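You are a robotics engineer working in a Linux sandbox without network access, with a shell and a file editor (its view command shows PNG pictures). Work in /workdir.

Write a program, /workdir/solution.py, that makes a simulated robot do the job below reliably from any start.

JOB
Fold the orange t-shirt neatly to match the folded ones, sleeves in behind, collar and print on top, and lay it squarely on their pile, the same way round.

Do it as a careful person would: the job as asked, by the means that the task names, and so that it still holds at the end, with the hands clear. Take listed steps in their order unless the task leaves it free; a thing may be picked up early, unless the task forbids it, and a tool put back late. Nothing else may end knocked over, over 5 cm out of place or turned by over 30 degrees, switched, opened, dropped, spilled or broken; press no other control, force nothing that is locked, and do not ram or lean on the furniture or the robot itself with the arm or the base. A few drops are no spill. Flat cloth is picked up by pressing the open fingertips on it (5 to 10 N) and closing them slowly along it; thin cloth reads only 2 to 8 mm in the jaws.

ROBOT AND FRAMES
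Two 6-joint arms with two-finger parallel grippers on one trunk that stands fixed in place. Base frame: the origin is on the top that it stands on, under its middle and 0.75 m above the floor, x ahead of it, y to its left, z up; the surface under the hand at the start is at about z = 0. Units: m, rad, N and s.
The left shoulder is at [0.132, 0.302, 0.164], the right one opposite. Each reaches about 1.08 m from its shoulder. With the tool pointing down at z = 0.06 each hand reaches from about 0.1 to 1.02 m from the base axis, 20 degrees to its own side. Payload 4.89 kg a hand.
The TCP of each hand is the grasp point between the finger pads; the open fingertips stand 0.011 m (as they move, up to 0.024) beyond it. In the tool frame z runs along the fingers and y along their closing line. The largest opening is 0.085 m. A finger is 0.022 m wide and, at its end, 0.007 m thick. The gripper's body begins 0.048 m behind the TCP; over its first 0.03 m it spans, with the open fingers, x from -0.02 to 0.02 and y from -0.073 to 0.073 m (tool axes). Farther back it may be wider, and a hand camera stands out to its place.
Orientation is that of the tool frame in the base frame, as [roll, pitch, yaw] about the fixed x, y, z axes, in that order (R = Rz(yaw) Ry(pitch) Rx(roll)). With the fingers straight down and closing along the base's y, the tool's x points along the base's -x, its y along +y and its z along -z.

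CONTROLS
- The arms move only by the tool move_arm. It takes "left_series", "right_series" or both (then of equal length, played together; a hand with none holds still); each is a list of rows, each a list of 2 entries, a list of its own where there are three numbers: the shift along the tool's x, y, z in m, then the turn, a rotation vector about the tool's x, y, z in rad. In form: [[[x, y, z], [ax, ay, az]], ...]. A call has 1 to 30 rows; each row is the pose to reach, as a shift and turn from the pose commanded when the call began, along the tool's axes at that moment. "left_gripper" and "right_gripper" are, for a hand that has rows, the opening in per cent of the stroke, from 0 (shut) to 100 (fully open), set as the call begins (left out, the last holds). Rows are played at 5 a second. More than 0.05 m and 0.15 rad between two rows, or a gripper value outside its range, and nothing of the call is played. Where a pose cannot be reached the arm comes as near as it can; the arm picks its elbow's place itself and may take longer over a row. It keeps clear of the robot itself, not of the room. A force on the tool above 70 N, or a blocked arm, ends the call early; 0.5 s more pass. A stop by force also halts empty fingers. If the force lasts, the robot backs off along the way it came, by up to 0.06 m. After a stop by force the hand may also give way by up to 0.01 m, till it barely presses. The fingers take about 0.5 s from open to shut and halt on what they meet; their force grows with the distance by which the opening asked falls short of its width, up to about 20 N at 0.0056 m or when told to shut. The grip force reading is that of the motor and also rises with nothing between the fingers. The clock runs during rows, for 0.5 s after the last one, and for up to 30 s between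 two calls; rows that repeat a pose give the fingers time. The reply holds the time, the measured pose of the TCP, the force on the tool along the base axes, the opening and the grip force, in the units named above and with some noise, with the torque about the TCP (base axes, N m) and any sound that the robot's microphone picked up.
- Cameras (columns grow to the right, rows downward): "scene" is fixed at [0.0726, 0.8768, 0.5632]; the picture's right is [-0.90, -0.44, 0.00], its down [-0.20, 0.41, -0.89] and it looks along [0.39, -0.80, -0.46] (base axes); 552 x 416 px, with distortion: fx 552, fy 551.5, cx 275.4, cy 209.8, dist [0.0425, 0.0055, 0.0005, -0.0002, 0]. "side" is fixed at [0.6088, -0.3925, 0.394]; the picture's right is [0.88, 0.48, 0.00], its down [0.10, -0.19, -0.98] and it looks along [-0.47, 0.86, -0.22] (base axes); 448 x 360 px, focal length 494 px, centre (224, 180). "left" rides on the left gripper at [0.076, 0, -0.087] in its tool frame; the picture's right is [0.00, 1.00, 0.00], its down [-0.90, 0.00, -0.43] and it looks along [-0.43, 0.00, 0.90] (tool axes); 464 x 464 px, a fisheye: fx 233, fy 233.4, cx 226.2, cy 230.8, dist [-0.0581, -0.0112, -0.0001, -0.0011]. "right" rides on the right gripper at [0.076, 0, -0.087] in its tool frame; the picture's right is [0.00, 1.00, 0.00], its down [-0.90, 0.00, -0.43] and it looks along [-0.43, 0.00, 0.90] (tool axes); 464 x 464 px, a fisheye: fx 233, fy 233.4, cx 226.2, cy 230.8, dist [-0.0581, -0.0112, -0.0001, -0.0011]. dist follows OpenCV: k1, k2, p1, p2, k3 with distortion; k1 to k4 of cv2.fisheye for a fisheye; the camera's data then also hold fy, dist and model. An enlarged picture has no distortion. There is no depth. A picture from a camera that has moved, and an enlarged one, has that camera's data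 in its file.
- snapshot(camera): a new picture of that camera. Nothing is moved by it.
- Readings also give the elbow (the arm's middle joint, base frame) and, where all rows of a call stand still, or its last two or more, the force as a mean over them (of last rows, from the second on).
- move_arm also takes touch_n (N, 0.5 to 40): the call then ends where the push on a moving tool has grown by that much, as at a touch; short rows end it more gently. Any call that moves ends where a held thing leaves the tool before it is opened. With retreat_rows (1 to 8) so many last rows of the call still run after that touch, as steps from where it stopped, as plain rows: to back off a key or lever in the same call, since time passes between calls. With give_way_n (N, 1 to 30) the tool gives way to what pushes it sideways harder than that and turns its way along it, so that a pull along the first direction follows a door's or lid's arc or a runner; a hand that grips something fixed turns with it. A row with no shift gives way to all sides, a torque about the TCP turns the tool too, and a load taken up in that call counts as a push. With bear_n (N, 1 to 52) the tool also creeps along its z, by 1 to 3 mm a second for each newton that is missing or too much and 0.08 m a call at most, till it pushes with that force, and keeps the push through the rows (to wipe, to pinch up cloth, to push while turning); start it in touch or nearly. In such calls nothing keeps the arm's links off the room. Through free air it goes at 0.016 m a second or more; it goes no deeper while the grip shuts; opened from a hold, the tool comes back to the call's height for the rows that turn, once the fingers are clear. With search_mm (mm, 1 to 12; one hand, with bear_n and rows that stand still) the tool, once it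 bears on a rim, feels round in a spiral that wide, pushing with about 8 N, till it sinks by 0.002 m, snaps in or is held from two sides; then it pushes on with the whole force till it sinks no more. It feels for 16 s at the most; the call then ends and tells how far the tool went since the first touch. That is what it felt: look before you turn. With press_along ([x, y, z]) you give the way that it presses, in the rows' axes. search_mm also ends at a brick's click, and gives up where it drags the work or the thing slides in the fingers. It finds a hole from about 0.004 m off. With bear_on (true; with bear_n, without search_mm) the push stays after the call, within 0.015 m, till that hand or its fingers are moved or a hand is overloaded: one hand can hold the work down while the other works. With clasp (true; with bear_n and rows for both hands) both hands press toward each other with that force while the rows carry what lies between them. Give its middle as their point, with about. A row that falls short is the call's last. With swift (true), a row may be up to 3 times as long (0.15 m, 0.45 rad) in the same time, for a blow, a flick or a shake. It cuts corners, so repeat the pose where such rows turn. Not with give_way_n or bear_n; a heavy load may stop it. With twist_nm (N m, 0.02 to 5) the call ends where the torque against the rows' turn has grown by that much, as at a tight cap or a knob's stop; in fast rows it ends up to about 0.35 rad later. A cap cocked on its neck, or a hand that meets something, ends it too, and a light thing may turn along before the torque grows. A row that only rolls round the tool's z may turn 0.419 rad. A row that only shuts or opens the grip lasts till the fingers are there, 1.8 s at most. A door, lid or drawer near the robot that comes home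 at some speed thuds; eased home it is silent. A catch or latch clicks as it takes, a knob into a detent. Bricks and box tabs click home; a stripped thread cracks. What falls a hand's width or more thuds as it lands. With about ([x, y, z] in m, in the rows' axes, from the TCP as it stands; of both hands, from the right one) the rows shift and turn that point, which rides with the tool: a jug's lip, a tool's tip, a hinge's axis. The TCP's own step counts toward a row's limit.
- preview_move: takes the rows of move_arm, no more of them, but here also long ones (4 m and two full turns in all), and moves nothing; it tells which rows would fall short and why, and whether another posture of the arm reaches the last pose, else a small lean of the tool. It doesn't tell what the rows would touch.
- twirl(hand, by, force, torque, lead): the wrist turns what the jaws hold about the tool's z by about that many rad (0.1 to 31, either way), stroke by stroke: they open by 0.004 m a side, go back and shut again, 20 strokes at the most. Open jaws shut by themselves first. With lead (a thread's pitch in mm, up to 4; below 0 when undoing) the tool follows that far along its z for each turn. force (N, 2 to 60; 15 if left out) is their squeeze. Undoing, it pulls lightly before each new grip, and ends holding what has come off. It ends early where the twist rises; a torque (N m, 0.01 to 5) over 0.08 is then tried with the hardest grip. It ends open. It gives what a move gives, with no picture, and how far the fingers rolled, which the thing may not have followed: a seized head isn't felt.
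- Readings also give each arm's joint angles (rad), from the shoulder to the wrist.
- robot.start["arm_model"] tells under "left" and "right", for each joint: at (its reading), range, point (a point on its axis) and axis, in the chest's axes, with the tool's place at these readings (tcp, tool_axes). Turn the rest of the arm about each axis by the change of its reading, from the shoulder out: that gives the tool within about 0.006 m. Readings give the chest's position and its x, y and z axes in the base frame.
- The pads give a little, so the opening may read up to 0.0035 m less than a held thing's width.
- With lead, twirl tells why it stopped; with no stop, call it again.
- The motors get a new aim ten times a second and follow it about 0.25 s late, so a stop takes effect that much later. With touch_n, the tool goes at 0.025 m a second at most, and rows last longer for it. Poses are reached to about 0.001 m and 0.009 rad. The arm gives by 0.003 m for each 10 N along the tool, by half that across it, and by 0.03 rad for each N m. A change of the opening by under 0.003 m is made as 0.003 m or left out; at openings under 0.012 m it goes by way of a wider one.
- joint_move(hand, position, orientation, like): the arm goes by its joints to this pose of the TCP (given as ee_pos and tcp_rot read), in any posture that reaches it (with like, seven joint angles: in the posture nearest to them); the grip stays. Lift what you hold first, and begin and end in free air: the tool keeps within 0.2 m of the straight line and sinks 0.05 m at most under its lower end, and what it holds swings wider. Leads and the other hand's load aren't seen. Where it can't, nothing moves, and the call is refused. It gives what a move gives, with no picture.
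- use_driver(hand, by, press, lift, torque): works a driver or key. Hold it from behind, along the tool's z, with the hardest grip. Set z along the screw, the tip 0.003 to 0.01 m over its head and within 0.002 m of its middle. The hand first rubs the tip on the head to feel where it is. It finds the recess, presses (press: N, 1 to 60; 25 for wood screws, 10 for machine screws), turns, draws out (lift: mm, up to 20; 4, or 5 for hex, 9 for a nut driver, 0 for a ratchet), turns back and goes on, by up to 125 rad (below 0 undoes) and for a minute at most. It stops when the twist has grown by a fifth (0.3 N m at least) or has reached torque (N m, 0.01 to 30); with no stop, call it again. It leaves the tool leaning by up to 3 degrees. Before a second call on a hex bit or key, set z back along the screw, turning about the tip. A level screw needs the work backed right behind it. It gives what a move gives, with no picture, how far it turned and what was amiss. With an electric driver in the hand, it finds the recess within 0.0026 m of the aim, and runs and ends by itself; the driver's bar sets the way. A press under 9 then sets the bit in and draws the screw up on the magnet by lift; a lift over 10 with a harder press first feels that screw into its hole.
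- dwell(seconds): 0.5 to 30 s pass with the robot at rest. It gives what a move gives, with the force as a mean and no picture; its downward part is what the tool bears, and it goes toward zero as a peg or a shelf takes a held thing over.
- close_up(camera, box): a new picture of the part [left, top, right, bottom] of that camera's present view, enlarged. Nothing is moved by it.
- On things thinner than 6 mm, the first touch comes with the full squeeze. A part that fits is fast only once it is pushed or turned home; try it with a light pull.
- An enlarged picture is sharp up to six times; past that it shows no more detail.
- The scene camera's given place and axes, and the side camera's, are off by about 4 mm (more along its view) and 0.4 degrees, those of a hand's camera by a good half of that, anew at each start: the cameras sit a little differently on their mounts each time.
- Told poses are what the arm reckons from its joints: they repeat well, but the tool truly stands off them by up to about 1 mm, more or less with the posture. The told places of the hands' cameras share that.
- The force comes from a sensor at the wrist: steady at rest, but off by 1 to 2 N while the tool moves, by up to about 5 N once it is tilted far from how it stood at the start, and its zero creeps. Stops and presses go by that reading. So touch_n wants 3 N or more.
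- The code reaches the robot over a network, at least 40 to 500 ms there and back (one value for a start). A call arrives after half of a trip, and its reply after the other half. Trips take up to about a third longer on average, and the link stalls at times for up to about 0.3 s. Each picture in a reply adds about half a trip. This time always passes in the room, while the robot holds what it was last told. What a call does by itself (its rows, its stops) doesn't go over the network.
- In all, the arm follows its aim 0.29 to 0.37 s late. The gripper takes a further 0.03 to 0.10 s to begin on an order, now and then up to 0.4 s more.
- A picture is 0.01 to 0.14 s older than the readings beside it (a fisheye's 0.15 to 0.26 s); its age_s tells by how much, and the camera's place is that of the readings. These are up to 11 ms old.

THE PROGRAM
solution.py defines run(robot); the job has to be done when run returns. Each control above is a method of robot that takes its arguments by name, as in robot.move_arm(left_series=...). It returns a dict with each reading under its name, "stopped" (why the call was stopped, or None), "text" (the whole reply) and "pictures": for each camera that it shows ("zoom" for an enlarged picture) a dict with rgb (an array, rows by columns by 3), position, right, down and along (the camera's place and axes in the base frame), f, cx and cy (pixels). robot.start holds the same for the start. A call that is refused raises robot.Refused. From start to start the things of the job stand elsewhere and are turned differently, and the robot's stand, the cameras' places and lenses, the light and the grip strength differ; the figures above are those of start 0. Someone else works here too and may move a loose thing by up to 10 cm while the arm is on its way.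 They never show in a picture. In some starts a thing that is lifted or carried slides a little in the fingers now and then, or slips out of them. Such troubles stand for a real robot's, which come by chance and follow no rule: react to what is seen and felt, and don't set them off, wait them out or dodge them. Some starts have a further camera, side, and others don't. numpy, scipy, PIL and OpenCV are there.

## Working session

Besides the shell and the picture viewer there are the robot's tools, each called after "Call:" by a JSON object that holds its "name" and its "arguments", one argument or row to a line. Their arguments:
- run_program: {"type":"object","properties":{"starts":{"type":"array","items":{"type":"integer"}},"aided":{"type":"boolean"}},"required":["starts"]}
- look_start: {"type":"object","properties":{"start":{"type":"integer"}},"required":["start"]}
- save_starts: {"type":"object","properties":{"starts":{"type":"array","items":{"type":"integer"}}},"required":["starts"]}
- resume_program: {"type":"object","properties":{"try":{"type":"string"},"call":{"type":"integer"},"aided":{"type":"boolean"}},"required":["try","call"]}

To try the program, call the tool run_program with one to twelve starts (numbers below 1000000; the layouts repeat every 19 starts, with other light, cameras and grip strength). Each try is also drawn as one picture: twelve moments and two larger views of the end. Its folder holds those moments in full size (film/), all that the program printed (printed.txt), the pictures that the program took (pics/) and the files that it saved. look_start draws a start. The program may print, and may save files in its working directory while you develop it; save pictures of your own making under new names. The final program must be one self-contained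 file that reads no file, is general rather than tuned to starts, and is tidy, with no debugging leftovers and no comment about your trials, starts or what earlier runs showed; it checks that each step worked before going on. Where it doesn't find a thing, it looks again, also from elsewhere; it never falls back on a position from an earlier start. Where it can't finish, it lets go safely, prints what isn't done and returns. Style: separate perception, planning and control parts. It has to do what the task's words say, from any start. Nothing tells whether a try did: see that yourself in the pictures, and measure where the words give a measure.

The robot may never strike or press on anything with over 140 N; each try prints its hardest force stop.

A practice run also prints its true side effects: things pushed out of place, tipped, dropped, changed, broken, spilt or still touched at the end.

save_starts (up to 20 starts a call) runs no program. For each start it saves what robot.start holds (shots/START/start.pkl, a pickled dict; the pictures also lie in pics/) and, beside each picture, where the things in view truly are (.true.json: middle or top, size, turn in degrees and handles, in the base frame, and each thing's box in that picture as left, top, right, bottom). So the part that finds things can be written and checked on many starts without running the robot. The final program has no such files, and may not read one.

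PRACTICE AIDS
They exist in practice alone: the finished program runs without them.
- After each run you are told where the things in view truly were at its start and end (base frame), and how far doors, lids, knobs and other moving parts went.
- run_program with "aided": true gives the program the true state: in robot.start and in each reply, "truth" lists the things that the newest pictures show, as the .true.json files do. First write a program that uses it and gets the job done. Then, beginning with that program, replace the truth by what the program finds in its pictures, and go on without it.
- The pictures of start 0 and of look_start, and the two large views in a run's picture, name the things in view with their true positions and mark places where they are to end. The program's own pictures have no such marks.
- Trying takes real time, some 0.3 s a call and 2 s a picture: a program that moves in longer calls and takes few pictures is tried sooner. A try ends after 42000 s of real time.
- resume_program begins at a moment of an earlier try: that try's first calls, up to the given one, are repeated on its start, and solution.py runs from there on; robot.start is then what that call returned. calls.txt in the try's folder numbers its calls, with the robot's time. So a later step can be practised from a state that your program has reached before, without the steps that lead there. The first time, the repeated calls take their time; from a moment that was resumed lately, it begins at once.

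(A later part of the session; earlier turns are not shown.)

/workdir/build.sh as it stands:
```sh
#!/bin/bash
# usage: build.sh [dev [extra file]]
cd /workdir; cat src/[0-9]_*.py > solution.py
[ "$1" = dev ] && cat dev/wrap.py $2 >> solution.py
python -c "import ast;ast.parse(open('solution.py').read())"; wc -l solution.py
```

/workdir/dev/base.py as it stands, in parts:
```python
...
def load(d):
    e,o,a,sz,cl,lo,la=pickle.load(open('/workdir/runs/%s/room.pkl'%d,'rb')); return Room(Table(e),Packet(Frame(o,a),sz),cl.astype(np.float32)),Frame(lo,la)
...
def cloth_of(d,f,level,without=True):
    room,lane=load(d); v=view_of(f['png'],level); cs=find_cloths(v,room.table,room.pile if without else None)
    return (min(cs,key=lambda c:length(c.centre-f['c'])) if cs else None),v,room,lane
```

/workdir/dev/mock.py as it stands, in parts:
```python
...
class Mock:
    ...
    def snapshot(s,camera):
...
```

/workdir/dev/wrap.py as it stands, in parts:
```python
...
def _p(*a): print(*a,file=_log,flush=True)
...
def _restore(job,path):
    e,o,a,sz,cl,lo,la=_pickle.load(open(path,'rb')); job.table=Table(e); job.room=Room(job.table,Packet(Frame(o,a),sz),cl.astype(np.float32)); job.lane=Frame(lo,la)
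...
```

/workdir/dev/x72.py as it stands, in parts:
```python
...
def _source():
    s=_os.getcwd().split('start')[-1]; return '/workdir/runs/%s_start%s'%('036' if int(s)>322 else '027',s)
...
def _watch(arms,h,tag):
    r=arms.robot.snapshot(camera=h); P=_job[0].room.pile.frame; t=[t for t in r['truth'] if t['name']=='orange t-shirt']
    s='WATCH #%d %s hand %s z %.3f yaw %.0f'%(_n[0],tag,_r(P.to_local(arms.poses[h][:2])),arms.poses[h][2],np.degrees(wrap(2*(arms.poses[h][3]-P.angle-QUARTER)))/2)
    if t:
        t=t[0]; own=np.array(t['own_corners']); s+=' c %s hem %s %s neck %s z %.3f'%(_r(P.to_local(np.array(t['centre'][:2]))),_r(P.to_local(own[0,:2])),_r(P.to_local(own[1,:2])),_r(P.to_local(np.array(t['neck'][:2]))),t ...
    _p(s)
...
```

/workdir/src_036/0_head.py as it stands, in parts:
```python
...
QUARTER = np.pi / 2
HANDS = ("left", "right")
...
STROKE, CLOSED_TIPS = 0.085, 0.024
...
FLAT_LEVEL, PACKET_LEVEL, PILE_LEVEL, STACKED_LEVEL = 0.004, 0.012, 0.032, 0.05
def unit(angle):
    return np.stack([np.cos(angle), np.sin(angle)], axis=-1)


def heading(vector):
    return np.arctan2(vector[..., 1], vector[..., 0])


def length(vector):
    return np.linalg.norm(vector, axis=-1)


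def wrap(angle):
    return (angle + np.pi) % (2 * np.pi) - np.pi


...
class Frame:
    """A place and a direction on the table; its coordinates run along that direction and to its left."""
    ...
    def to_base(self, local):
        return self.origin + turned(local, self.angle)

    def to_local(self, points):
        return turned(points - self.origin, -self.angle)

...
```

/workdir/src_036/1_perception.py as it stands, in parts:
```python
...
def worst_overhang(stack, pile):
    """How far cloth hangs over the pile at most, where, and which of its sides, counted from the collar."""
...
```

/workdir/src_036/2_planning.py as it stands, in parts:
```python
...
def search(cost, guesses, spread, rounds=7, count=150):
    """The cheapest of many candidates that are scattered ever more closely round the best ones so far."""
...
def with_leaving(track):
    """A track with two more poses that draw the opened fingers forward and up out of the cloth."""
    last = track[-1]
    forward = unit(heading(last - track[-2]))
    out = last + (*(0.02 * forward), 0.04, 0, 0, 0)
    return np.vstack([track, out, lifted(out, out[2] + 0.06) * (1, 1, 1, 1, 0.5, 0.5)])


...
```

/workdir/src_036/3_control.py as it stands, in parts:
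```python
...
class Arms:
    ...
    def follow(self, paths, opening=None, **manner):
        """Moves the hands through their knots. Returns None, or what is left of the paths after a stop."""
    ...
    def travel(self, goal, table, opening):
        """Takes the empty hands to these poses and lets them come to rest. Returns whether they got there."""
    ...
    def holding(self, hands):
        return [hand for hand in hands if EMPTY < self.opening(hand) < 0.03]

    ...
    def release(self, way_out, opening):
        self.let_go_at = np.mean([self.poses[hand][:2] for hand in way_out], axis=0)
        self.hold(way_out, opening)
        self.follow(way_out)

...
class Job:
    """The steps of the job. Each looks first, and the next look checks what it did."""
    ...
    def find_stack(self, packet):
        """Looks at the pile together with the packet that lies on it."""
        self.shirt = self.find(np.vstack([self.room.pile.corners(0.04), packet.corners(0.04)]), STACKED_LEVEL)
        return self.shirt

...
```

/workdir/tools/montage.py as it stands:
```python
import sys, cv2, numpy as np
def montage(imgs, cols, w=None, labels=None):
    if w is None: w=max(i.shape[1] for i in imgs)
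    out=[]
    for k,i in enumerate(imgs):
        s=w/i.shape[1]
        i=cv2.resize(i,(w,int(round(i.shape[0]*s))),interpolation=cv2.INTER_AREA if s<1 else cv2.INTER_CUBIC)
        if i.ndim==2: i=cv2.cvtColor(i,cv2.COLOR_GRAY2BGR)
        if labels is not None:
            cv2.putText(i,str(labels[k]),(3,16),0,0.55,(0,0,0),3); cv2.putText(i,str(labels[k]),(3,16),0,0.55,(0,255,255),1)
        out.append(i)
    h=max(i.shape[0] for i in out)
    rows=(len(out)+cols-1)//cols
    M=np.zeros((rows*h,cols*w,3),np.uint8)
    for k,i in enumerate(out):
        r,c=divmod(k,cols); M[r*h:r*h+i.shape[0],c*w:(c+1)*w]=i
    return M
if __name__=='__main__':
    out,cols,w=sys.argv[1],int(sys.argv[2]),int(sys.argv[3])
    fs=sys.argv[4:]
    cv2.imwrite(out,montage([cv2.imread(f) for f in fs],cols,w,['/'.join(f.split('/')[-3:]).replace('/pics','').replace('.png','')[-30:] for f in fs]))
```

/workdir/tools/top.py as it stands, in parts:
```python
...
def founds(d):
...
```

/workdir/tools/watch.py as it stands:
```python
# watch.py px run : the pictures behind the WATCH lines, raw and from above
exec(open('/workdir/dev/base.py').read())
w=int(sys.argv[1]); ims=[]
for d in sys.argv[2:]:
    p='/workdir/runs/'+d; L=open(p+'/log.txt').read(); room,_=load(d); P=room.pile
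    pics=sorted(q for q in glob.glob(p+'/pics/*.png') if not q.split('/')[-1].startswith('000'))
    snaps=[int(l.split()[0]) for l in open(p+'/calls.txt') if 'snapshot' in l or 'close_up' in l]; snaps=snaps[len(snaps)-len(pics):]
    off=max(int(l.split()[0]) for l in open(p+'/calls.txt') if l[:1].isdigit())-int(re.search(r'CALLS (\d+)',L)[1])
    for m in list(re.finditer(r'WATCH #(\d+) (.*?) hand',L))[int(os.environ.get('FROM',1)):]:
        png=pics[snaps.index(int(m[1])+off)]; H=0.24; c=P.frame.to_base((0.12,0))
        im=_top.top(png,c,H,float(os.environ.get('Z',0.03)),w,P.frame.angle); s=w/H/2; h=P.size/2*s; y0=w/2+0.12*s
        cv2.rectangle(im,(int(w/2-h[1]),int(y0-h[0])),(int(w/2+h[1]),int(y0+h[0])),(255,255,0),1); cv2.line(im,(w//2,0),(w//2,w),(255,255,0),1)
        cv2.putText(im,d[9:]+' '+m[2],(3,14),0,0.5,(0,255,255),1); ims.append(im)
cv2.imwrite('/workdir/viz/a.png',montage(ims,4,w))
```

View /workdir/viz/a.png

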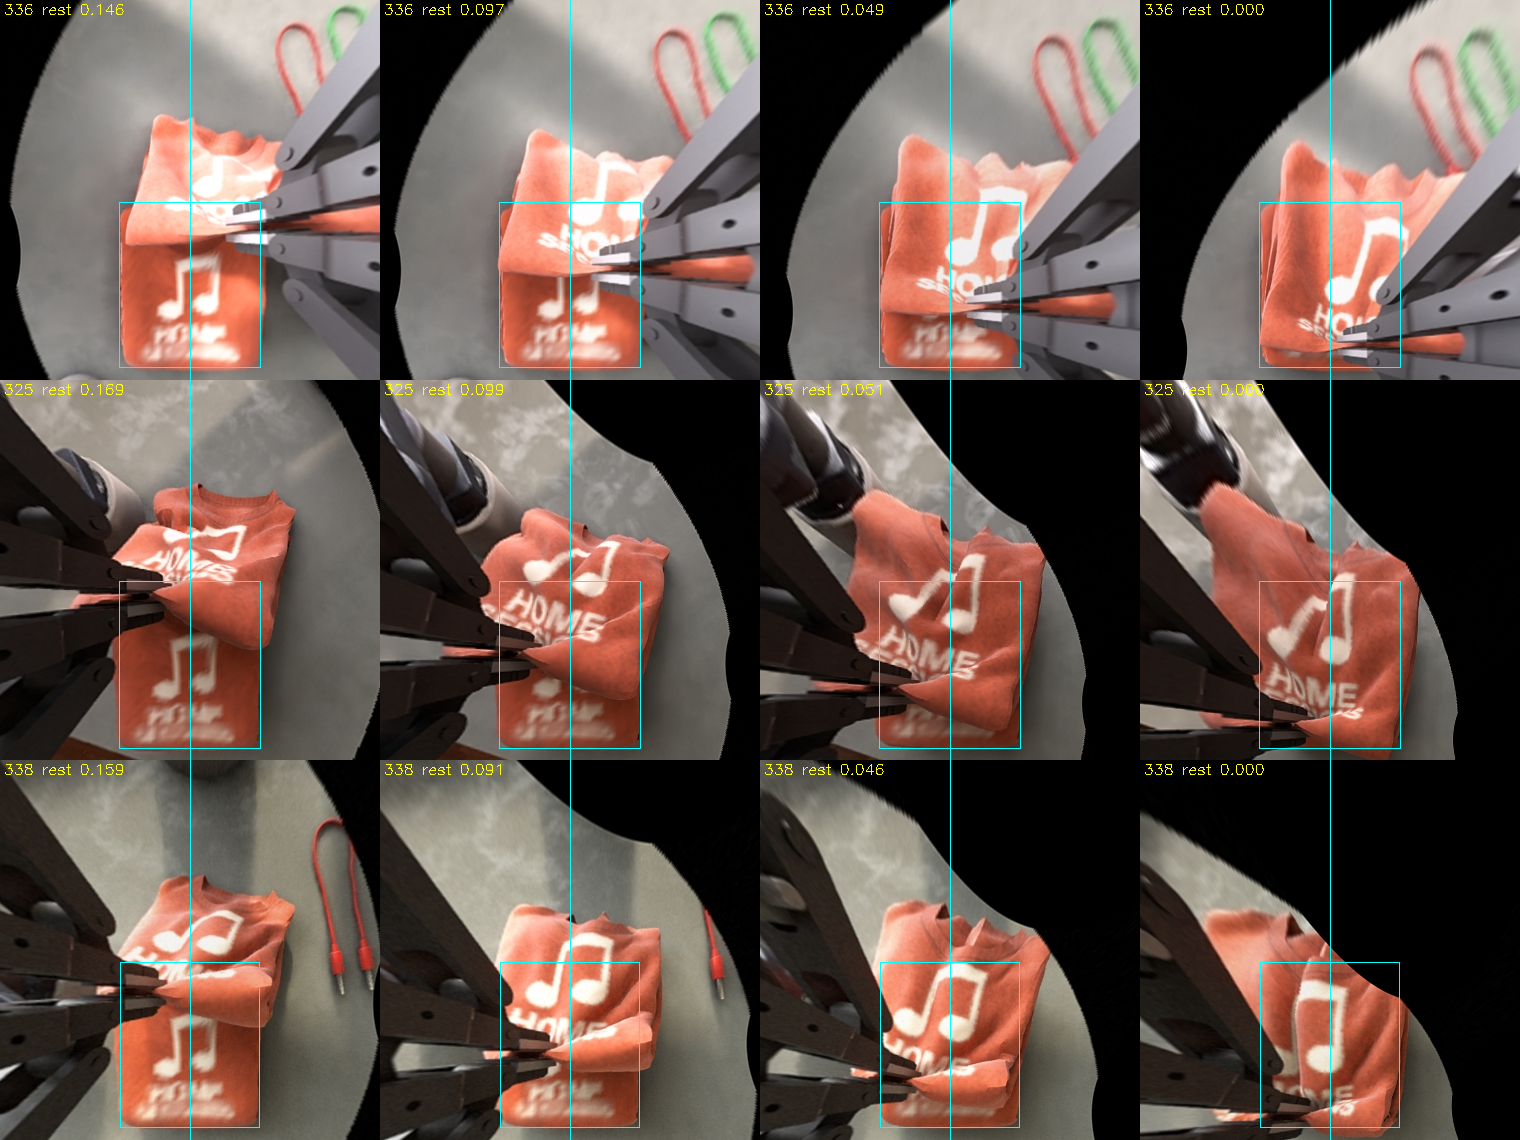

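```bash
cd /workdir; cat > dev/x73.py <<'E'
def _resume(robot):
    job=Job(robot); _restore(job,_source()+'/room.pkl'); a=job.arms; P=job.room.pile; h=a.holding(HANDS)[0]; p=a.poses[h].copy()
    x0,y0=P.frame.to_local(p[:2]); x1=0.025-P.size[0]/2; yaw0=p[3]+wrap(2*(P.frame.angle+QUARTER-p[3]))/2; off=CLOSED_TIPS*p[4:]
    def pose(x):
        r=x-x1; y=np.interp(r,(0,0.04,x0-x1-0.03,x0-x1),(0,_Y,_Y,y0)); z=np.interp(r,(0,0.04,0.15),(0.085,0.105,0.14))
        return np.array([*(P.frame.to_base((x,y))+off),z,np.interp(r,(0,0.04,x0-x1-0.03,x0-x1),(yaw0+np.radians(_END),yaw0+np.radians(_YAW),yaw0+np.radians(_YAW),p[3])),*p[4:]])
    xs=np.array([x0-0.03,x1+0.09,x1+0.065,x1+0.04,x1+0.02,x1])
    for seg in (xs[:2],xs[2:4],xs[4:]):
        a.follow({h:[*map(pose,seg),pose(seg[-1])]}); _watch(a,h,'rest %.3f'%(seg[-1]-x1))
    a.release({h:with_leaving(np.array([pose(xs[-2]),pose(x1)]))[-2:]},0.05); worst_overhang(job.find_stack(P),P); _watch(a,h,'after')
E
cat > tools/exp.sh <<'E'
# exp.sh "python assignments" files... : dev build with parameters
echo "$1" > /workdir/dev/_par.py; shift; cd /workdir; ./build.sh dev "$* dev/_par.py" >/dev/null
E
bash tools/exp.sh "_Y,_YAW,_END=0.0,20,20" dev/x72.py dev/x73.py
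```

```text
(no output)
```

Call:
{"name": "resume_program", "arguments": {
  "try": "037_start339",
  "call": 86,
  "aided": true
}}

```text
start 339: the program ran to its end; ended at 202 s after 11 calls; force stops 0; side effects: none; picture: runs/041_start339/film.png
truly, at the start (base frame, m): orange t-shirt middle [0.318, 0.357, 0.034], its own corners (two of the hem, then the upper outer ends) [[0.397, 0.371, 0.001], [0.327, 0.351, 0.001], [0.253, 0.445, 0.001], [0.379, 0.303, 0.001]], the middle of its top edge [0.236, 0.358, 0.01], 18% lying open; window handle middle [0.779, 0.006, 0.377], turned to 0.0 degrees (shut 0.0, open 90.0)
truly, at the end (base frame, m): orange t-shirt middle [0.127, -0.185, 0.055], its own corners (two of the hem, then the upper outer ends) [[0.208, -0.139, 0.05], [0.227, -0.183, 0.057], [0.142, -0.203, 0.057], [0.174, -0.198, 0.051]], the middle of its top edge [0.232, -0.179, 0.061], 26% lying open; folded orange t-shirt middle [0.123, -0.184, 0.031], turned -76.0 degrees; folded orange t-shirt middle [0.136, -0.174, 0.01], turned -78.0 degrees; red plug middle [0.212, -0.441, 0.007], turned 90.0 degrees; red plug middle [0.212, -0.483, 0.007], turned 90.0 degrees; synthesizer level knob middle [0.308, -0.814, 0.064], turned to 135.0 degrees (shut 0.0, open 270.0); green plug middle [0.212, -0.524, 0.007], turned 90.0 degrees; red patch lead middle [0.341, -0.462, 0.003]; synthesizer decay knob middle [0.308, -0.758, 0.064], turned to 135.0 degrees (shut 0.0, open 270.0); green plug middle [0.212, -0.566, 0.007], turned 90.0 degrees; synthesizer speed knob middle [0.308, -0.702, 0.064], turned to 135.0 degrees (shut 0.0, open 270.0); green patch lead middle [0.341, -0.545, 0.003]
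truly, parts that move: window handle turns from 0 (shut) to 90 (open) degrees: 0 at the start, 0 to 0 on the way, 0 at the end; synthesizer level knob turns from 0 (shut) to 270 (open) degrees: 135 at the start, 135 to 135 on the way, 135 at the end; synthesizer decay knob turns from 0 (shut) to 270 (open) degrees: 135 at the start, 135 to 135 on the way, 135 at the end; synthesizer speed knob turns from 0 (shut) to 270 (open) degrees: 135 at the start, 135 to 135 on the way, 135 at the end; synthesizer tune knob turns from 0 (shut) to 270 (open) degrees: 135 at the start, 135 to 135 on the way, 135 at the end
135 s real, t=201
```

```bash
cd /workdir; bash tools/exp.sh "_Y,_YAW,_END=0.035,0,0" dev/x72.py dev/x73.py
```

```text
(no output)
```

Call:
{"name": "resume_program", "arguments": {
  "try": "037_start339",
  "call": 86,
  "aided": true
}}

```text
start 339: the program ran to its end; ended at 201 s after 11 calls; force stops 0; side effects: none; picture: runs/042_start339/film.png
truly, at the start (base frame, m): orange t-shirt middle [0.318, 0.357, 0.034], its own corners (two of the hem, then the upper outer ends) [[0.397, 0.371, 0.001], [0.327, 0.351, 0.001], [0.253, 0.445, 0.001], [0.379, 0.303, 0.001]], the middle of its top edge [0.236, 0.358, 0.01], 18% lying open; window handle middle [0.779, 0.006, 0.377], turned to 0.0 degrees (shut 0.0, open 90.0)
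truly, at the end (base frame, m): orange t-shirt middle [0.122, -0.183, 0.055], its own corners (two of the hem, then the upper outer ends) [[0.2, -0.137, 0.05], [0.22, -0.179, 0.055], [0.136, -0.2, 0.057], [0.167, -0.194, 0.051]], the middle of its top edge [0.226, -0.173, 0.059], 25% lying open; folded orange t-shirt middle [0.128, -0.183, 0.031], turned -76.0 degrees; folded orange t-shirt middle [0.136, -0.174, 0.01], turned -78.0 degrees; red plug middle [0.212, -0.441, 0.007], turned 90.0 degrees; red plug middle [0.212, -0.483, 0.007], turned 90.0 degrees; synthesizer level knob middle [0.308, -0.814, 0.064], turned to 135.0 degrees (shut 0.0, open 270.0); green plug middle [0.212, -0.524, 0.007], turned 90.0 degrees; red patch lead middle [0.341, -0.462, 0.003]; synthesizer decay knob middle [0.308, -0.758, 0.064], turned to 135.0 degrees (shut 0.0, open 270.0); green plug middle [0.212, -0.566, 0.007], turned 90.0 degrees; synthesizer speed knob middle [0.308, -0.702, 0.064], turned to 135.0 degrees (shut 0.0, open 270.0)
truly, parts that move: window handle turns from 0 (shut) to 90 (open) degrees: 0 at the start, 0 to 0 on the way, 0 at the end; synthesizer level knob turns from 0 (shut) to 270 (open) degrees: 135 at the start, 135 to 135 on the way, 135 at the end; synthesizer decay knob turns from 0 (shut) to 270 (open) degrees: 135 at the start, 135 to 135 on the way, 135 at the end; synthesizer speed knob turns from 0 (shut) to 270 (open) degrees: 135 at the start, 135 to 135 on the way, 135 at the end; synthesizer tune knob turns from 0 (shut) to 270 (open) degrees: 135 at the start, 135 to 135 on the way, 135 at the end
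134 s real, t=201
```

```bash
cd /workdir; export OMP_NUM_THREADS=1 OPENBLAS_NUM_THREADS=1; grep -h "WATCH\|OVER\|Trace" runs/041_*/log.txt runs/042_*/log.txt; FROM=0 python3 tools/watch.py 380 041_start339 042_start339
```

```text
WATCH #2 rest 0.090 hand [0.01, -0.0] z 0.121 yaw 20 c [0.084, -0.001] hem [0.154, 0.018] [0.163, -0.033] neck [0.175, -0.023] z 0.019
WATCH #4 rest 0.040 hand [-0.04, -0.0] z 0.105 yaw 20 c [0.04, 0.002] hem [0.125, 0.028] [0.135, -0.02] neck [0.139, -0.017] z 0.050
WATCH #6 rest 0.000 hand [-0.08, -0.0] z 0.085 yaw 20 c [0.003, 0.002] hem [0.091, 0.026] [0.099, -0.02] neck [0.104, -0.018] z 0.061
OVER 0.008 side 1 at [0.097, 0.096]
WATCH #11 after hand [0.021, -0.069] z 0.287 yaw 20 c [0.002, 0.002] hem [0.091, 0.026] [0.099, -0.021] neck [0.105, -0.019] z 0.061
WATCH #2 rest 0.090 hand [0.01, 0.035] z 0.121 yaw 0 c [0.082, 0.02] hem [0.155, 0.023] [0.158, -0.025] neck [0.168, -0.019] z 0.020
WATCH #4 rest 0.040 hand [-0.04, 0.035] z 0.105 yaw 0 c [0.037, 0.025] hem [0.125, 0.034] [0.127, -0.015] neck [0.134, -0.011] z 0.055
WATCH #6 rest 0.000 hand [-0.08, -0.0] z 0.085 yaw 0 c [-0.003, 0.006] hem [0.084, 0.03] [0.093, -0.015] neck [0.1, -0.011] z 0.059
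OVER 0.014 side 1 at [0.09, 0.102]
WATCH #11 after hand [-0.006, -0.074] z 0.294 yaw 0 c [-0.003, 0.005] hem [0.084, 0.03] [0.093, -0.016] neck [0.1, -0.011] z 0.059
```

View /workdir/viz/a.png

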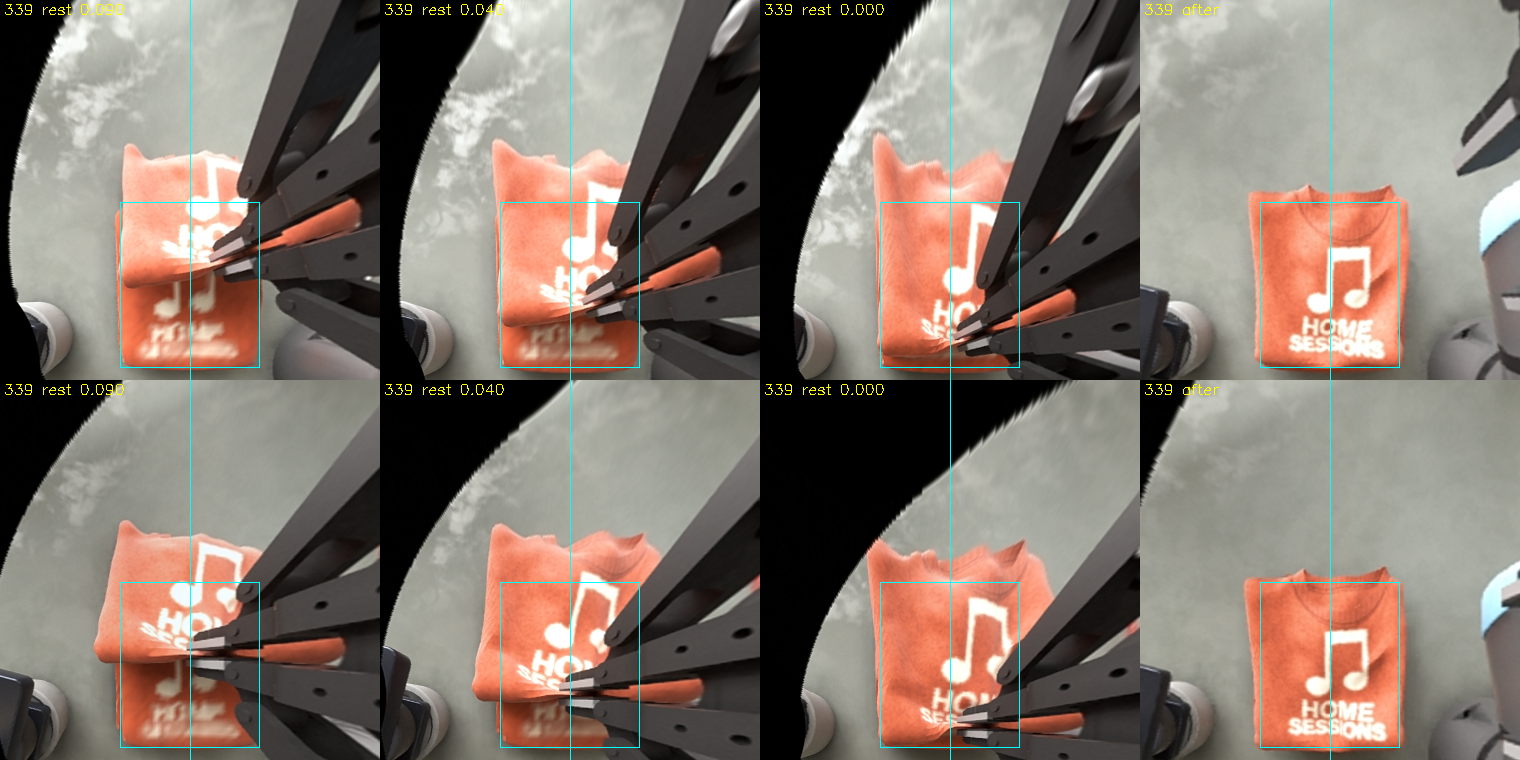

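```bash
cd /workdir; export OMP_NUM_THREADS=1 OPENBLAS_NUM_THREADS=1; cat > dev/t74.py <<'E'
exec(open('/workdir/dev/base.py').read())
for p in sorted(glob.glob('/workdir/runs/0*_start*')):
    d=p.split('/')[-1]
    if d[:3] not in('024','027','036'): continue
    L=open(p+'/log.txt').read(); parts=L.split('STEP plan_half_fold')[-1].split('STEP plan_tow'); row=[]
    for i,s in enumerate(parts):
        s=s.split('STEP')[0]
        m=re.search(r'TRUTH c (\[.*?\]) own (\[\[.*?\]\]) neck (\[.*?\])',s)
        if not m: continue
        c,own,neck=(np.array(eval(m[k])) for k in(1,2,3)); hem=own[:2,:2].mean(0); u=unit(heading(hem+neck[:2]-2*c[:2]))
        g=re.search(r'gripper=0.0 (\w) \[.*?\] o=(\S+) F=\[.*?, .*?, (.*?)\]',s); o=re.findall(r'o=(0.0[01]\d+)',s); lean=re.search(r'CARRY.*lean (\[.*?\])',s)
        row.append(('' if i==0 else '%s o %s..%s F%5s lean %.2f '%(g[1],g[2],o[-1],g[3],length(np.array(eval(lean[1])))))+'=> %+.3f'%((neck[:2]-hem)@u))
    print(d[:3],d[9:],'L%-2d'%(int(d[9:])%19),' | '.join(row))
E
python3 dev/t74.py
```

```text
024 285 L0  => +0.006 | l o 0.0040..0.0036 F 11.4 lean 0.00 => -0.000
024 287 L2  => +0.007 | r o 0.0073..0.0064 F 12.9 lean 0.00 => -0.001
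024 288 L3  => -0.006 | l o 0.0052..0.0048 F 12.5 lean 0.00 => -0.010 | r o 0.0052..0.0044 F 17.0 lean 0.10 => -0.013
024 289 L4  => +0.008 | l o 0.0043..0.0040 F 11.4 lean 0.00 => -0.018 | r o 0.0043..0.0040 F 10.0 lean 0.10 => -0.025
024 290 L5  => +0.010 | l o 0.0040..0.0036 F 15.0 lean 0.00 => -0.015
024 292 L7  => +0.126
024 293 L8  => +0.002 | l o 0.0036..0.0036 F 10.3 lean 0.00 => -0.003 | r o 0.0036..0.0036 F  7.9 lean 0.30 => -0.009
024 294 L9  => +0.019 | r o 0.0040..0.0035 F 12.9 lean 0.00 => +0.011
024 297 L12 => +0.004 | r o 0.0048..0.0044 F 13.4 lean 0.00 => -0.006
024 298 L13 => +0.026 | l o 0.0044..0.0044 F 13.6 lean 0.00 => +0.019
024 299 L14 => -0.005 | r o 0.0061..0.0000 F 11.1 lean 0.00 => -0.006
024 300 L15 => +0.019 | l o 0.0044..0.0040 F 10.6 lean 0.00 => +0.016 | r o 0.0052..0.0040 F 14.7 lean 0.20 => +0.014
027 304 L0  => -0.002 | l o 0.0036..0.0036 F  6.7 lean 0.00 => -0.028
027 305 L1  => +0.018 | r o 0.0045..0.0045 F 10.2 lean 0.00 => +0.012
027 307 L3  => +0.025 | l o 0.0059..0.0053 F 10.8 lean 0.00 => +0.022 | r o 0.0046..0.0046 F  6.6 lean 0.10 => +0.015
027 308 L4  => +0.009 | l o 0.0060..0.0051 F 18.4 lean 0.00 => +0.002 | r o 0.0060..0.0060 F 17.6 lean 0.00 => -0.006
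027 310 L6  => +0.020 | l o 0.0076..0.0065 F 17.3 lean 0.00 => +0.016 | r o 0.0072..0.0065 F 26.0 lean 0.00 => +0.013
027 311 L7  => +0.026 | r o 0.0053..0.0045 F 12.8 lean 0.00 => +0.018
027 312 L8  => +0.004 | l o 0.0063..0.0053 F 14.2 lean 0.00 => -0.005 | r o 0.0063..0.0056 F 10.1 lean 0.20 => -0.012
027 313 L9  => +0.012 | r o 0.0043..0.0041 F 11.3 lean 0.00 => -0.001
027 315 L11 => +0.013 | l o 0.0044..0.0041 F 14.1 lean 0.00 => +0.008 | r o 0.0044..0.0044 F 18.4 lean 0.20 => +0.006
027 316 L12 => +0.016 | l o 0.0060..0.0039 F 11.9 lean 0.00 => -0.001
027 319 L15 => +0.013 | l o 0.0048..0.0040 F 15.9 lean 0.00 => +0.010 | r o 0.0040..0.0036 F 11.4 lean 0.10 => +0.005
027 321 L17 => +0.013 | r o 0.0040..0.0036 F 11.3 lean 0.00 => -0.001
036 323 L0  => +0.011 | l o 0.0044..0.0036 F 12.8 lean 0.00 => -0.008
036 325 L2  => +0.031 | r o 0.0039..0.0037 F  4.3 lean 0.00 => +0.021
036 326 L3  => -0.005 | l o 0.0082..0.0062 F 16.4 lean 0.00 => -0.024 | r o 0.0070..0.0062 F 18.9 lean 0.10 => -0.035
036 328 L5  => +0.014 | l o 0.0045..0.0036 F 13.1 lean 0.00 => +0.010
036 331 L8  => -0.008 | l o 0.0060..0.0047 F 16.2 lean 0.00 => -0.022 | r o 0.0060..0.0057 F 13.3 lean 0.20 => -0.041
036 333 L10 => +0.017 | l o 0.0048..0.0044 F 14.8 lean 0.00 => +0.012 | r o 0.0048..0.0044 F  6.1 lean 0.30 => +0.007
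036 334 L11 => +0.015 | l o 0.0036..0.0036 F 14.1 lean 0.00 => +0.006 | r o 0.0043..0.0043 F 10.6 lean 0.20 => +0.001
036 336 L13 => +0.012 | l o 0.0045..0.0035 F  8.9 lean 0.00 => -0.001
036 337 L14 => -0.006 | l o 0.0043..0.0041 F 13.6 lean 0.00 => -0.016 | r o 0.0043..0.0041 F 11.8 lean 0.10 => -0.024
036 338 L15 => +0.017 | l o 0.0050..0.0043 F 14.3 lean 0.00 => +0.017 | r o 0.0065..0.0047 F  7.6 lean 0.10 => +0.010
036 339 L16 => +0.022 | l o 0.0081..0.0064 F 17.8 lean 0.00 => +0.009
036 341 L18 => +0.018 | r o 0.0079..0.0065 F  7.7 lean 0.00 => +0.015
```

```bash
cd /workdir; export OMP_NUM_THREADS=1 OPENBLAS_NUM_THREADS=1; cat > dev/t75.py <<'E'
exec(open('/workdir/dev/base.py').read())
for p in sorted(glob.glob('/workdir/runs/0*_start*')):
    d=p.split('/')[-1]
    if d[:3] not in('024','027','036'): continue
    L=open(p+'/log.txt').read(); a,b=L.rsplit('STEP plan_half_fold',1)
    T=lambda m:[np.array(eval(m[k])) for k in(0,1,2)]
    pat=r'TRUTH c (\[.*?\]) own (\[\[.*?\]\]) neck (\[.*?\])'
    t0=T(re.findall(pat,a)[-1]); t1=T(re.findall(pat,b)[0]); f=re.findall(r'FIT .*? (\[.*?\]) (\S+) misfit (\S+)',a)[-1]; F=Frame(np.array(eval(f[0])),np.radians(float(f[1])))
    lines=[l for l in b.split('FOUND')[0].split('\n') if l.startswith('  #')]; k=[i for i,l in enumerate(lines) if 'gripper=0.0' in l][-1]
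    pos=lambda l:[F.to_local(np.array(eval(x))[:2]) for x in re.findall(r'[lr] (\[.*?\]) o=',l)]
    op=lambda l:re.findall(r'o=(\S+)',l)
    rel=[l for l in lines[k+1:] if 'gripper=70' in l][0]; yaws=[float(x) for x in re.findall(r'yaw (\S+)',b.split('\n')[1])]
    print(d[:3],d[9:],'L%-2d'%(int(d[9:])%19),'hem %+.3f neck %.3f'%(F.to_local(t0[1][:2,:2].mean(0))[0],F.to_local(t0[2][:2])[0]),'pinch',np.array(pos(lines[k]))[:,0],'o',op(lines[k]),'turn',[round(np.degrees(wrap(2*(np.radians(y)-F.angle-QUARTER)))/2) for y in yaws],'end',np.array(pos(rel))[:,0],'=> hem %+.3f neck %+.3f'%(F.to_local(t1[1][:2,:2].mean(0))[0],F.to_local(t1[2][:2])[0]),'tries',sum('gripper=0.0' in l for l in lines))
E
python3 dev/t75.py
```

```text
024 285 L0  hem +0.011 neck 0.415 pinch [0.41  0.404] o ['0.0032', '0.0036'] turn [0, 0] end [0.021 0.027] => hem +0.021 neck +0.013 tries 1
024 287 L2  hem +0.016 neck 0.412 pinch [0.392 0.402] o ['0.0031', '0.0036'] turn [0, 0] end [0.037 0.025] => hem +0.023 neck +0.014 tries 1
024 288 L3  hem +0.009 neck 0.409 pinch [0.392 0.405] o ['0.0036', '0.0092'] turn [1, 1] end [0.038 0.024] => hem +0.016 neck +0.023 tries 1
024 289 L4  hem +0.026 neck 0.411 pinch [0.397 0.397] o ['0.0059', '0.0040'] turn [-20, 0] end [0.032 0.036] => hem +0.029 neck +0.019 tries 1
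024 290 L5  hem +0.007 neck 0.419 pinch [0.397 0.399] o ['0.0036', '0.0040'] turn [0, 0] end [0.032 0.031] => hem +0.014 neck +0.004 tries 1Traceback (most recent call last):
  File "/workdir/dev/t75.py", line 5, in <module>
    L=open(p+'/log.txt').read(); a,b=L.rsplit('STEP plan_half_fold',1)
                                 ^^^
ValueError: not enough values to unpack (expected 2, got 1)
```

```bash
cd /workdir; export OMP_NUM_THREADS=1 OPENBLAS_NUM_THREADS=1; sed -i "s/if d\[:3\] not in('024','027','036'): continue/if d[:3] not in('024','027','036') or d=='024_start292': continue/" dev/t75.py; python3 dev/t75.py | tail -n +6
```

```text
024 293 L8  hem +0.004 neck 0.419 pinch [0.411 0.411] o ['0.0029', '0.0029'] turn [0, 0] end [0.018 0.02 ] => hem +0.016 neck +0.011 tries 1
024 294 L9  hem +0.022 neck 0.423 pinch [0.408 0.412] o ['0.0027', '0.0045'] turn [0, 0] end [0.019 0.017] => hem +0.030 neck +0.011 tries 1
024 297 L12 hem +0.003 neck 0.420 pinch [0.402 0.406] o ['0.0052', '0.0020'] turn [0, 0] end [0.026 0.025] => hem +0.012 neck +0.007 tries 1
024 298 L13 hem +0.012 neck 0.425 pinch [0.412 0.41 ] o ['0.0072', '0.0032'] turn [0, 0] end [0.018 0.022] => hem +0.021 neck -0.005 tries 1
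024 299 L14 hem +0.006 neck 0.417 pinch [0.412 0.407] o ['0.0031', '0.0027'] turn [0, 0] end [0.019 0.023] => hem +0.016 neck +0.020 tries 1
024 300 L15 hem +0.005 neck 0.424 pinch [0.411 0.413] o ['0.0032', '0.0056'] turn [0, 0] end [0.019 0.015] => hem +0.019 neck +0.001 tries 1
027 304 L0  hem +0.005 neck 0.423 pinch [0.416 0.409] o ['0.0024', '0.0036'] turn [0, 0] end [0.008 0.018] => hem +0.010 neck +0.013 tries 1
027 305 L1  hem +0.013 neck 0.424 pinch [0.407 0.412] o ['0.0047', '0.0040'] turn [0, 0] end [0.019 0.014] => hem +0.019 neck -0.002 tries 1
027 307 L3  hem +0.014 neck 0.419 pinch [0.411 0.413] o ['0.0032', '0.0035'] turn [0, 0] end [0.016 0.011] => hem +0.028 neck +0.003 tries 1
027 308 L4  hem +0.015 neck 0.417 pinch [0.399 0.415] o ['0.0033', '0.0033'] turn [0, 0] end [0.027 0.011] => hem +0.018 neck +0.009 tries 1
027 310 L6  hem +0.022 neck 0.418 pinch [0.4   0.405] o ['0.0065', '0.0068'] turn [0, 0] end [0.025 0.02 ] => hem +0.029 neck +0.007 tries 1
027 311 L7  hem +0.013 neck 0.422 pinch [0.397 0.408] o ['0.0032', '0.0035'] turn [23, 20] end [0.025 0.013] => hem +0.020 neck -0.009 tries 1
027 312 L8  hem +0.004 neck 0.423 pinch [0.416 0.412] o ['0.0026', '0.0026'] turn [0, 0] end [0.01  0.013] => hem +0.012 neck +0.006 tries 1
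027 313 L9  hem +0.006 neck 0.424 pinch [0.42  0.413] o ['0.0036', '0.0031'] turn [0, 0] end [0.005 0.012] => hem +0.014 neck +0.003 tries 1
027 315 L11 hem +0.005 neck 0.424 pinch [0.404 0.411] o ['0.0065', '0.0044'] turn [0, 0] end [0.02  0.014] => hem +0.011 neck -0.002 tries 1
027 316 L12 hem +0.007 neck 0.423 pinch [0.415 0.411] o ['0.0060', '0.0031'] turn [0, 0] end [0.011 0.015] => hem +0.017 neck +0.001 tries 1
027 319 L15 hem +0.004 neck 0.422 pinch [0.409 0.415] o ['0.0032', '0.0040'] turn [0, 0] end [0.017 0.008] => hem +0.013 neck -0.000 tries 1
027 321 L17 hem +0.004 neck 0.423 pinch [0.411] o ['0.0036'] turn [23, 0] end [0.016 0.016] => hem +0.018 neck +0.005 tries 2
036 323 L0  hem +0.007 neck 0.422 pinch [0.413 0.41 ] o ['0.0020', '0.0028'] turn [0, 0] end [0.014 0.018] => hem +0.019 neck +0.008 tries 1
036 325 L2  hem +0.011 neck 0.426 pinch [0.411 0.415] o ['0.0037', '0.0044'] turn [0, 0] end [0.014 0.01 ] => hem +0.026 neck -0.004 tries 1
036 326 L3  hem +0.010 neck 0.413 pinch [0.413] o ['0.0020'] turn [0, 20] end [0.021 0.009] => hem +0.014 neck +0.019 tries 2
036 328 L5  hem +0.006 neck 0.424 pinch [0.417 0.408] o ['0.0045', '0.0036'] turn [0, 0] end [0.007 0.018] => hem +0.013 neck -0.001 tries 1
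036 331 L8  hem +0.003 neck 0.404 pinch [0.393 0.398] o ['0.0031', '0.0052'] turn [0, 0] end [0.033 0.028] => hem +0.012 neck +0.020 tries 1
036 333 L10 hem +0.010 neck 0.421 pinch [0.41  0.406] o ['0.0032', '0.0036'] turn [0, 0] end [0.013 0.017] => hem +0.022 neck +0.004 tries 1
036 334 L11 hem +0.013 neck 0.419 pinch [0.412 0.409] o ['0.0032', '0.0032'] turn [1, 1] end [0.012 0.013] => hem +0.018 neck +0.002 tries 1
036 336 L13 hem +0.010 neck 0.421 pinch [0.41  0.415] o ['0.0032', '0.0029'] turn [0, 0] end [0.017 0.017] => hem +0.019 neck +0.007 tries 1
036 337 L14 hem +0.002 neck 0.417 pinch [0.414 0.406] o ['0.0020', '0.0029'] turn [0, -1] end [0.01  0.017] => hem +0.008 neck +0.014 tries 1
036 338 L15 hem +0.010 neck 0.424 pinch [0.407 0.41 ] o ['0.0065', '0.0061'] turn [0, 0] end [0.018 0.015] => hem +0.019 neck +0.001 tries 1
036 339 L16 hem +0.008 neck 0.424 pinch [0.411 0.421] o ['0.0036', '0.0052'] turn [0, 0] end [0.013 0.013] => hem +0.019 neck -0.001 tries 1
036 341 L18 hem +0.008 neck 0.426 pinch [0.408 0.415] o ['0.0032', '0.0022'] turn [0, 0] end [0.017 0.008] => hem +0.020 neck +0.002 tries 1
```

```bash
cd /workdir; export OMP_NUM_THREADS=1 OPENBLAS_NUM_THREADS=1; cat > dev/t76.py <<'E'
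exec(open('/workdir/dev/base.py').read())
for p in sorted(glob.glob('/workdir/runs/0*_start*')):
    d=p.split('/')[-1]
    if d[:3] not in('027','036'): continue
    L=open(p+'/log.txt').read(); a,b=L.rsplit('STEP plan_half_fold',1); out=[]
    for s in ('plan_half_fold'+b).split('STEP '):
        m=re.search(r'TRUTH c (\[.*?\]) .* open (\S+) top (\S+)',s)
        if m: z=eval(m[1])[2]; base=0.042*(z>0.04); out.append('%s %.3f/%.3f o%s'%(s.split()[0][5:9],float(m[3])-base,z-base,m[2]))
    room,_=load(d); F=_top.founds(p); v=int(re.findall(r'FOUND v(\d+)',a)[-1]); f=[f for f in F if f['v']==v][0]; c=cloth_of(d,f,FLAT_LEVEL)[0]
    ft=re.findall(r'FIT .*? (\[.*?\]) (\S+) misfit (\S+)',a)[-1]; Fr=Frame(np.array(eval(ft[0])),np.radians(float(ft[1]))); O=Fr.to_local(c.outline)
    neck=Fr.to_local(np.array(eval(re.findall(r'neck (\[.*?\])',a)[-1]))[:2])[0]
    print(d[:3],d[9:],'neck %.3f tip %.3f mid %.3f hem %.3f'%(neck,O[np.abs(O[:,1])<0.07,0].max(),O[np.abs(O[:,1])<0.01,0].max(),np.median(O[(np.abs(O[:,1])<0.07)&(O[:,0]<0.1),0])),' '.join(out))
E
python3 dev/t76.py
```

```text
027 304 neck 0.423 tip 0.438 mid 0.422 hem 0.000 half 0.047/0.017 o0.27 tow 0.040/0.014 o0.26 patt 0.035/0.012 o0.27 tuck 0.035/0.013 o0.27
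027 305 neck 0.424 tip 0.437 mid 0.419 hem 0.001 half 0.039/0.014 o0.29 tow 0.040/0.013 o0.27 patt 0.040/0.012 o0.28
027 307 neck 0.419 tip 0.440 mid 0.425 hem 0.001 half 0.038/0.014 o0.27 tow 0.038/0.013 o0.27 tow 0.042/0.014 o0.26 patt 0.038/0.012 o0.26
027 308 neck 0.417 tip 0.432 mid 0.419 hem 0.002 half 0.040/0.015 o0.26 tow 0.038/0.014 o0.26 tow 0.037/0.013 o0.26 patt 0.036/0.012 o0.26
027 310 neck 0.418 tip 0.431 mid 0.415 hem 0.001 half 0.045/0.016 o0.26 tow 0.043/0.015 o0.25 tow 0.039/0.014 o0.26 patt 0.039/0.014 o0.26
027 311 neck 0.422 tip 0.434 mid 0.420 hem 0.000 half 0.049/0.015 o0.26 tow 0.044/0.014 o0.25 patt 0.036/0.013 o0.25
027 312 neck 0.423 tip 0.441 mid 0.424 hem -0.000 half 0.041/0.015 o0.25 tow 0.041/0.014 o0.25 tow 0.040/0.014 o0.25 patt 0.037/0.012 o0.25
027 313 neck 0.424 tip 0.443 mid 0.430 hem 0.001 half 0.040/0.015 o0.26 tow 0.038/0.014 o0.25 patt 0.035/0.012 o0.25
027 315 neck 0.424 tip 0.435 mid 0.420 hem 0.001 half 0.037/0.013 o0.27 tow 0.039/0.013 o0.27 tow 0.038/0.012 o0.26 patt 0.036/0.011 o0.26
027 316 neck 0.423 tip 0.437 mid 0.423 hem 0.001 half 0.039/0.013 o0.27 tow 0.039/0.012 o0.26 patt 0.034/0.011 o0.27
027 319 neck 0.422 tip 0.438 mid 0.424 hem 0.001 half 0.039/0.014 o0.27 tow 0.038/0.013 o0.26 tow 0.051/0.016 o0.23 patt 0.051/0.016 o0.23
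027 321 neck 0.423 tip 0.436 mid 0.424 hem 0.002 half 0.037/0.014 o0.26 tow 0.036/0.013 o0.25 patt 0.033/0.012 o0.26
036 323 neck 0.422 tip 0.437 mid 0.425 hem -0.000 half 0.044/0.016 o0.27 tow 0.044/0.015 o0.25 smoo 0.041/0.013 o0.28
036 325 neck 0.426 tip 0.443 mid 0.426 hem 0.000 half 0.047/0.015 o0.27 tow 0.045/0.013 o0.26 smoo 0.045/0.013 o0.27 tuck 0.045/0.014 o0.26
036 326 neck 0.413 tip 0.435 mid 0.420 hem -0.001 half 0.043/0.017 o0.25 tow 0.043/0.015 o0.26 tow 0.042/0.014 o0.24 smoo 0.037/0.013 o0.26
036 328 neck 0.424 tip 0.439 mid 0.424 hem 0.000 half 0.043/0.015 o0.25 tow 0.038/0.014 o0.24 smoo 0.033/0.012 o0.25
036 331 neck 0.404 tip 0.421 mid 0.407 hem 0.000 half 0.049/0.017 o0.25 tow 0.042/0.016 o0.25 tow 0.046/0.017 o0.25 smoo 0.038/0.014 o0.26
036 333 neck 0.421 tip 0.438 mid 0.420 hem -0.000 half 0.040/0.015 o0.26 tow 0.039/0.014 o0.26 tow 0.040/0.013 o0.25 smoo 0.034/0.012 o0.26
036 334 neck 0.419 tip 0.441 mid 0.421 hem -0.001 half 0.033/0.014 o0.27 tow 0.036/0.014 o0.25 tow 0.035/0.013 o0.25 smoo 0.037/0.012 o0.26 tuck 0.043/0.013 o0.25
036 336 neck 0.421 tip 0.438 mid 0.420 hem -0.000 half 0.040/0.015 o0.26 tow 0.036/0.013 o0.27 smoo 0.040/0.011 o0.27
036 337 neck 0.417 tip 0.436 mid 0.421 hem -0.001 half 0.053/0.017 o0.26 tow 0.049/0.015 o0.26 tow 0.046/0.014 o0.25 smoo 0.044/0.014 o0.26
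036 338 neck 0.424 tip 0.434 mid 0.422 hem 0.001 half 0.037/0.015 o0.26 tow 0.047/0.014 o0.25 tow 0.045/0.015 o0.24 smoo 0.037/0.013 o0.25 tuck 0.042/0.014 o0.24
036 339 neck 0.424 tip 0.440 mid 0.426 hem -0.000 half 0.044/0.014 o0.26 tow 0.041/0.012 o0.25 smoo 0.036/0.011 o0.26 tuck 0.036/0.011 o0.26 tuck 0.039/0.013 o0.25 tuck 0.039/0.013 o0.24
036 341 neck 0.426 tip 0.441 mid 0.426 hem -0.001 half 0.043/0.015 o0.26 tow 0.036/0.013 o0.25 smoo 0.035/0.012 o0.27 tuck 0.035/0.013 o0.26
```

```bash
cd /workdir; cat > dev/x77.py <<'E'
def _resume(robot):
    job=Job(robot); _restore(job,_source()+'/room.pkl'); P=job.room.pile
    for cam in ('scene','side'):
        try: r=robot.snapshot(camera=cam)
        except Exception as e: continue
        p=r['pictures'][cam]; d=np.array([*P.frame.origin,0.05])-p['position']; z=d@p['along']; u,v=p['cx']+p['f']*(d@p['right'])/z,p['cy']+p['f']*(d@p['down'])/z; w=0.17*p['f']/z
        _p(cam,u,v,w)
        try: robot.close_up(camera=cam,box=[int(u-w),int(v-w*0.6),int(u+w),int(v+w*0.6)])
        except Exception as e: pass
    for k,(al,ac) in enumerate(((0.33,0.0),(0.1,0.3))):
        at=P.frame.to_base((al,ac)); to=heading(P.frame.origin-at); 
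        for h in ('left',):
            pose=np.array([*at,0.10,to,*(-0.75*unit(to))]); job.arms.travel({h:pose},job.table,0.085); robot.snapshot(camera=h)
E
bash tools/exp.sh "" dev/x72.py dev/x77.py; tail -2 runs/041_start339/calls.txt
```

```text
96 201.2 s snapshot
97 201.6 s snapshot
```

Call:
{"name": "resume_program", "arguments": {
  "try": "041_start339",
  "call": 97,
  "aided": true
}}

```text
start 339: the program ran to its end; ended at 216 s after 12 calls; force stops 0; side effects: none; picture: runs/043_start339/film.png
truly, at the start (base frame, m): orange t-shirt middle [0.318, 0.357, 0.034], its own corners (two of the hem, then the upper outer ends) [[0.397, 0.371, 0.001], [0.327, 0.351, 0.001], [0.253, 0.445, 0.001], [0.379, 0.303, 0.001]], the middle of its top edge [0.236, 0.358, 0.01], 18% lying open; window handle middle [0.779, 0.006, 0.377], turned to 0.0 degrees (shut 0.0, open 90.0)
truly, at the end (base frame, m): orange t-shirt middle [0.127, -0.185, 0.055], its own corners (two of the hem, then the upper outer ends) [[0.208, -0.139, 0.05], [0.227, -0.183, 0.057], [0.142, -0.203, 0.057], [0.174, -0.198, 0.051]], the middle of its top edge [0.232, -0.179, 0.061], 26% lying open; folded orange t-shirt middle [0.123, -0.184, 0.031], turned -76.0 degrees; folded orange t-shirt middle [0.136, -0.174, 0.01], turned -78.0 degrees; synthesizer level knob middle [0.308, -0.814, 0.064], turned to 135.0 degrees (shut 0.0, open 270.0); synthesizer decay knob middle [0.308, -0.758, 0.064], turned to 135.0 degrees (shut 0.0, open 270.0); synthesizer speed knob middle [0.308, -0.702, 0.064], turned to 135.0 degrees (shut 0.0, open 270.0)
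truly, parts that move: window handle turns from 0 (shut) to 90 (open) degrees: 0 at the start, 0 to 0 on the way, 0 at the end; synthesizer level knob turns from 0 (shut) to 270 (open) degrees: 135 at the start, 135 to 135 on the way, 135 at the end; synthesizer decay knob turns from 0 (shut) to 270 (open) degrees: 135 at the start, 135 to 135 on the way, 135 at the end; synthesizer speed knob turns from 0 (shut) to 270 (open) degrees: 135 at the start, 135 to 135 on the way, 135 at the end; synthesizer tune knob turns from 0 (shut) to 270 (open) degrees: 135 at the start, 135 to 135 on the way, 135 at the end
22 s real, t=216
```

```bash
cd /workdir; ls runs/043_start339/pics; cat runs/043_start339/log.txt | cut -c1-200
```

```text
121_left.json
121_left.png
123_scene.json
123_scene.png
124_side.json
124_side.png
126_left.json
126_left.png
133_left.json
133_left.png
Tue Dec 29 05:46:34 2026
scene 470.08458633620194 200.90759936753773 83.6943109586021
#2 REFUSED close_up 553 is not a number from 0 to 552
side -79.45452413514386 590.1252376154796 240.72654899569724
#4 REFUSED close_up -320 is not a number from 0 to 448
  #5 t=207.6 (7s) n=21 left_gripper=100.0 l [0.445, -0.104, 0.1] o=0.0852 F=[-0.6, -0.6, -0.9] r [0.431, -0.941, 0.42] o=0.0852 F=[-0.1, 0.4, -0.3] 
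  #7 t=211.5 (5s) n=17 left_gripper=100.0 l [0.185, 0.098, 0.103] o=0.0852 F=[-0.6, -0.4, -1.6] r [0.431, -0.941, 0.42] o=0.0852 F=[0.1, 0.2, -0.2]  NOTE left hand out of reach, approached as far as t
RETREAT
  #8 t=212.6 (2s) n=2 l [0.214, 0.083, 0.137] o=0.0852 F=[-1.5, 0.4, -2.3] r [0.418, -0.935, 0.43] o=0.0852 F=[0.5, -0.1, -0.6] 
  #9 t=213.7 (2s) n=4 left_gripper=100.0 l [0.186, 0.103, 0.121] o=0.0852 F=[-1.1, -0.1, -2.1] r [0.418, -0.936, 0.43] o=0.0852 F=[0.4, -0.1, 0.0]  NOTE left hand out of reach, approached as far as th
RETREAT
  #10 t=214.8 (1s) n=2 l [0.214, 0.092, 0.162] o=0.0852 F=[-1.3, 0.2, -2.5] r [0.406, -0.927, 0.438] o=0.0852 F=[0.2, -0.3, -0.6] 
  #11 t=216.2 (2s) n=5 left_gripper=100.0 l [0.18, 0.11, 0.131] o=0.0852 F=[-1.2, -0.1, -2.1] r [0.406, -0.927, 0.438] o=0.0852 F=[0.6, 0.0, -0.2]  NOTE left hand out of reach, approached as far as th
CALLS 12
```

```bash
cd /workdir; python3 -c "
import cv2,numpy as np
p='runs/043_start339/pics/'
a=cv2.imread(p+'126_left.png'); b=cv2.imread(p+'133_left.png'); s=cv2.imread(p+'123_scene.png')
f=lambda im:cv2.resize(im,None,fx=2.2,fy=2.2,interpolation=cv2.INTER_CUBIC)
o=np.hstack([f(a[60:300,80:380]),f(b[60:300,80:380])]); cv2.imwrite('viz/a.png',o)"
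```

```text
(no output)
```

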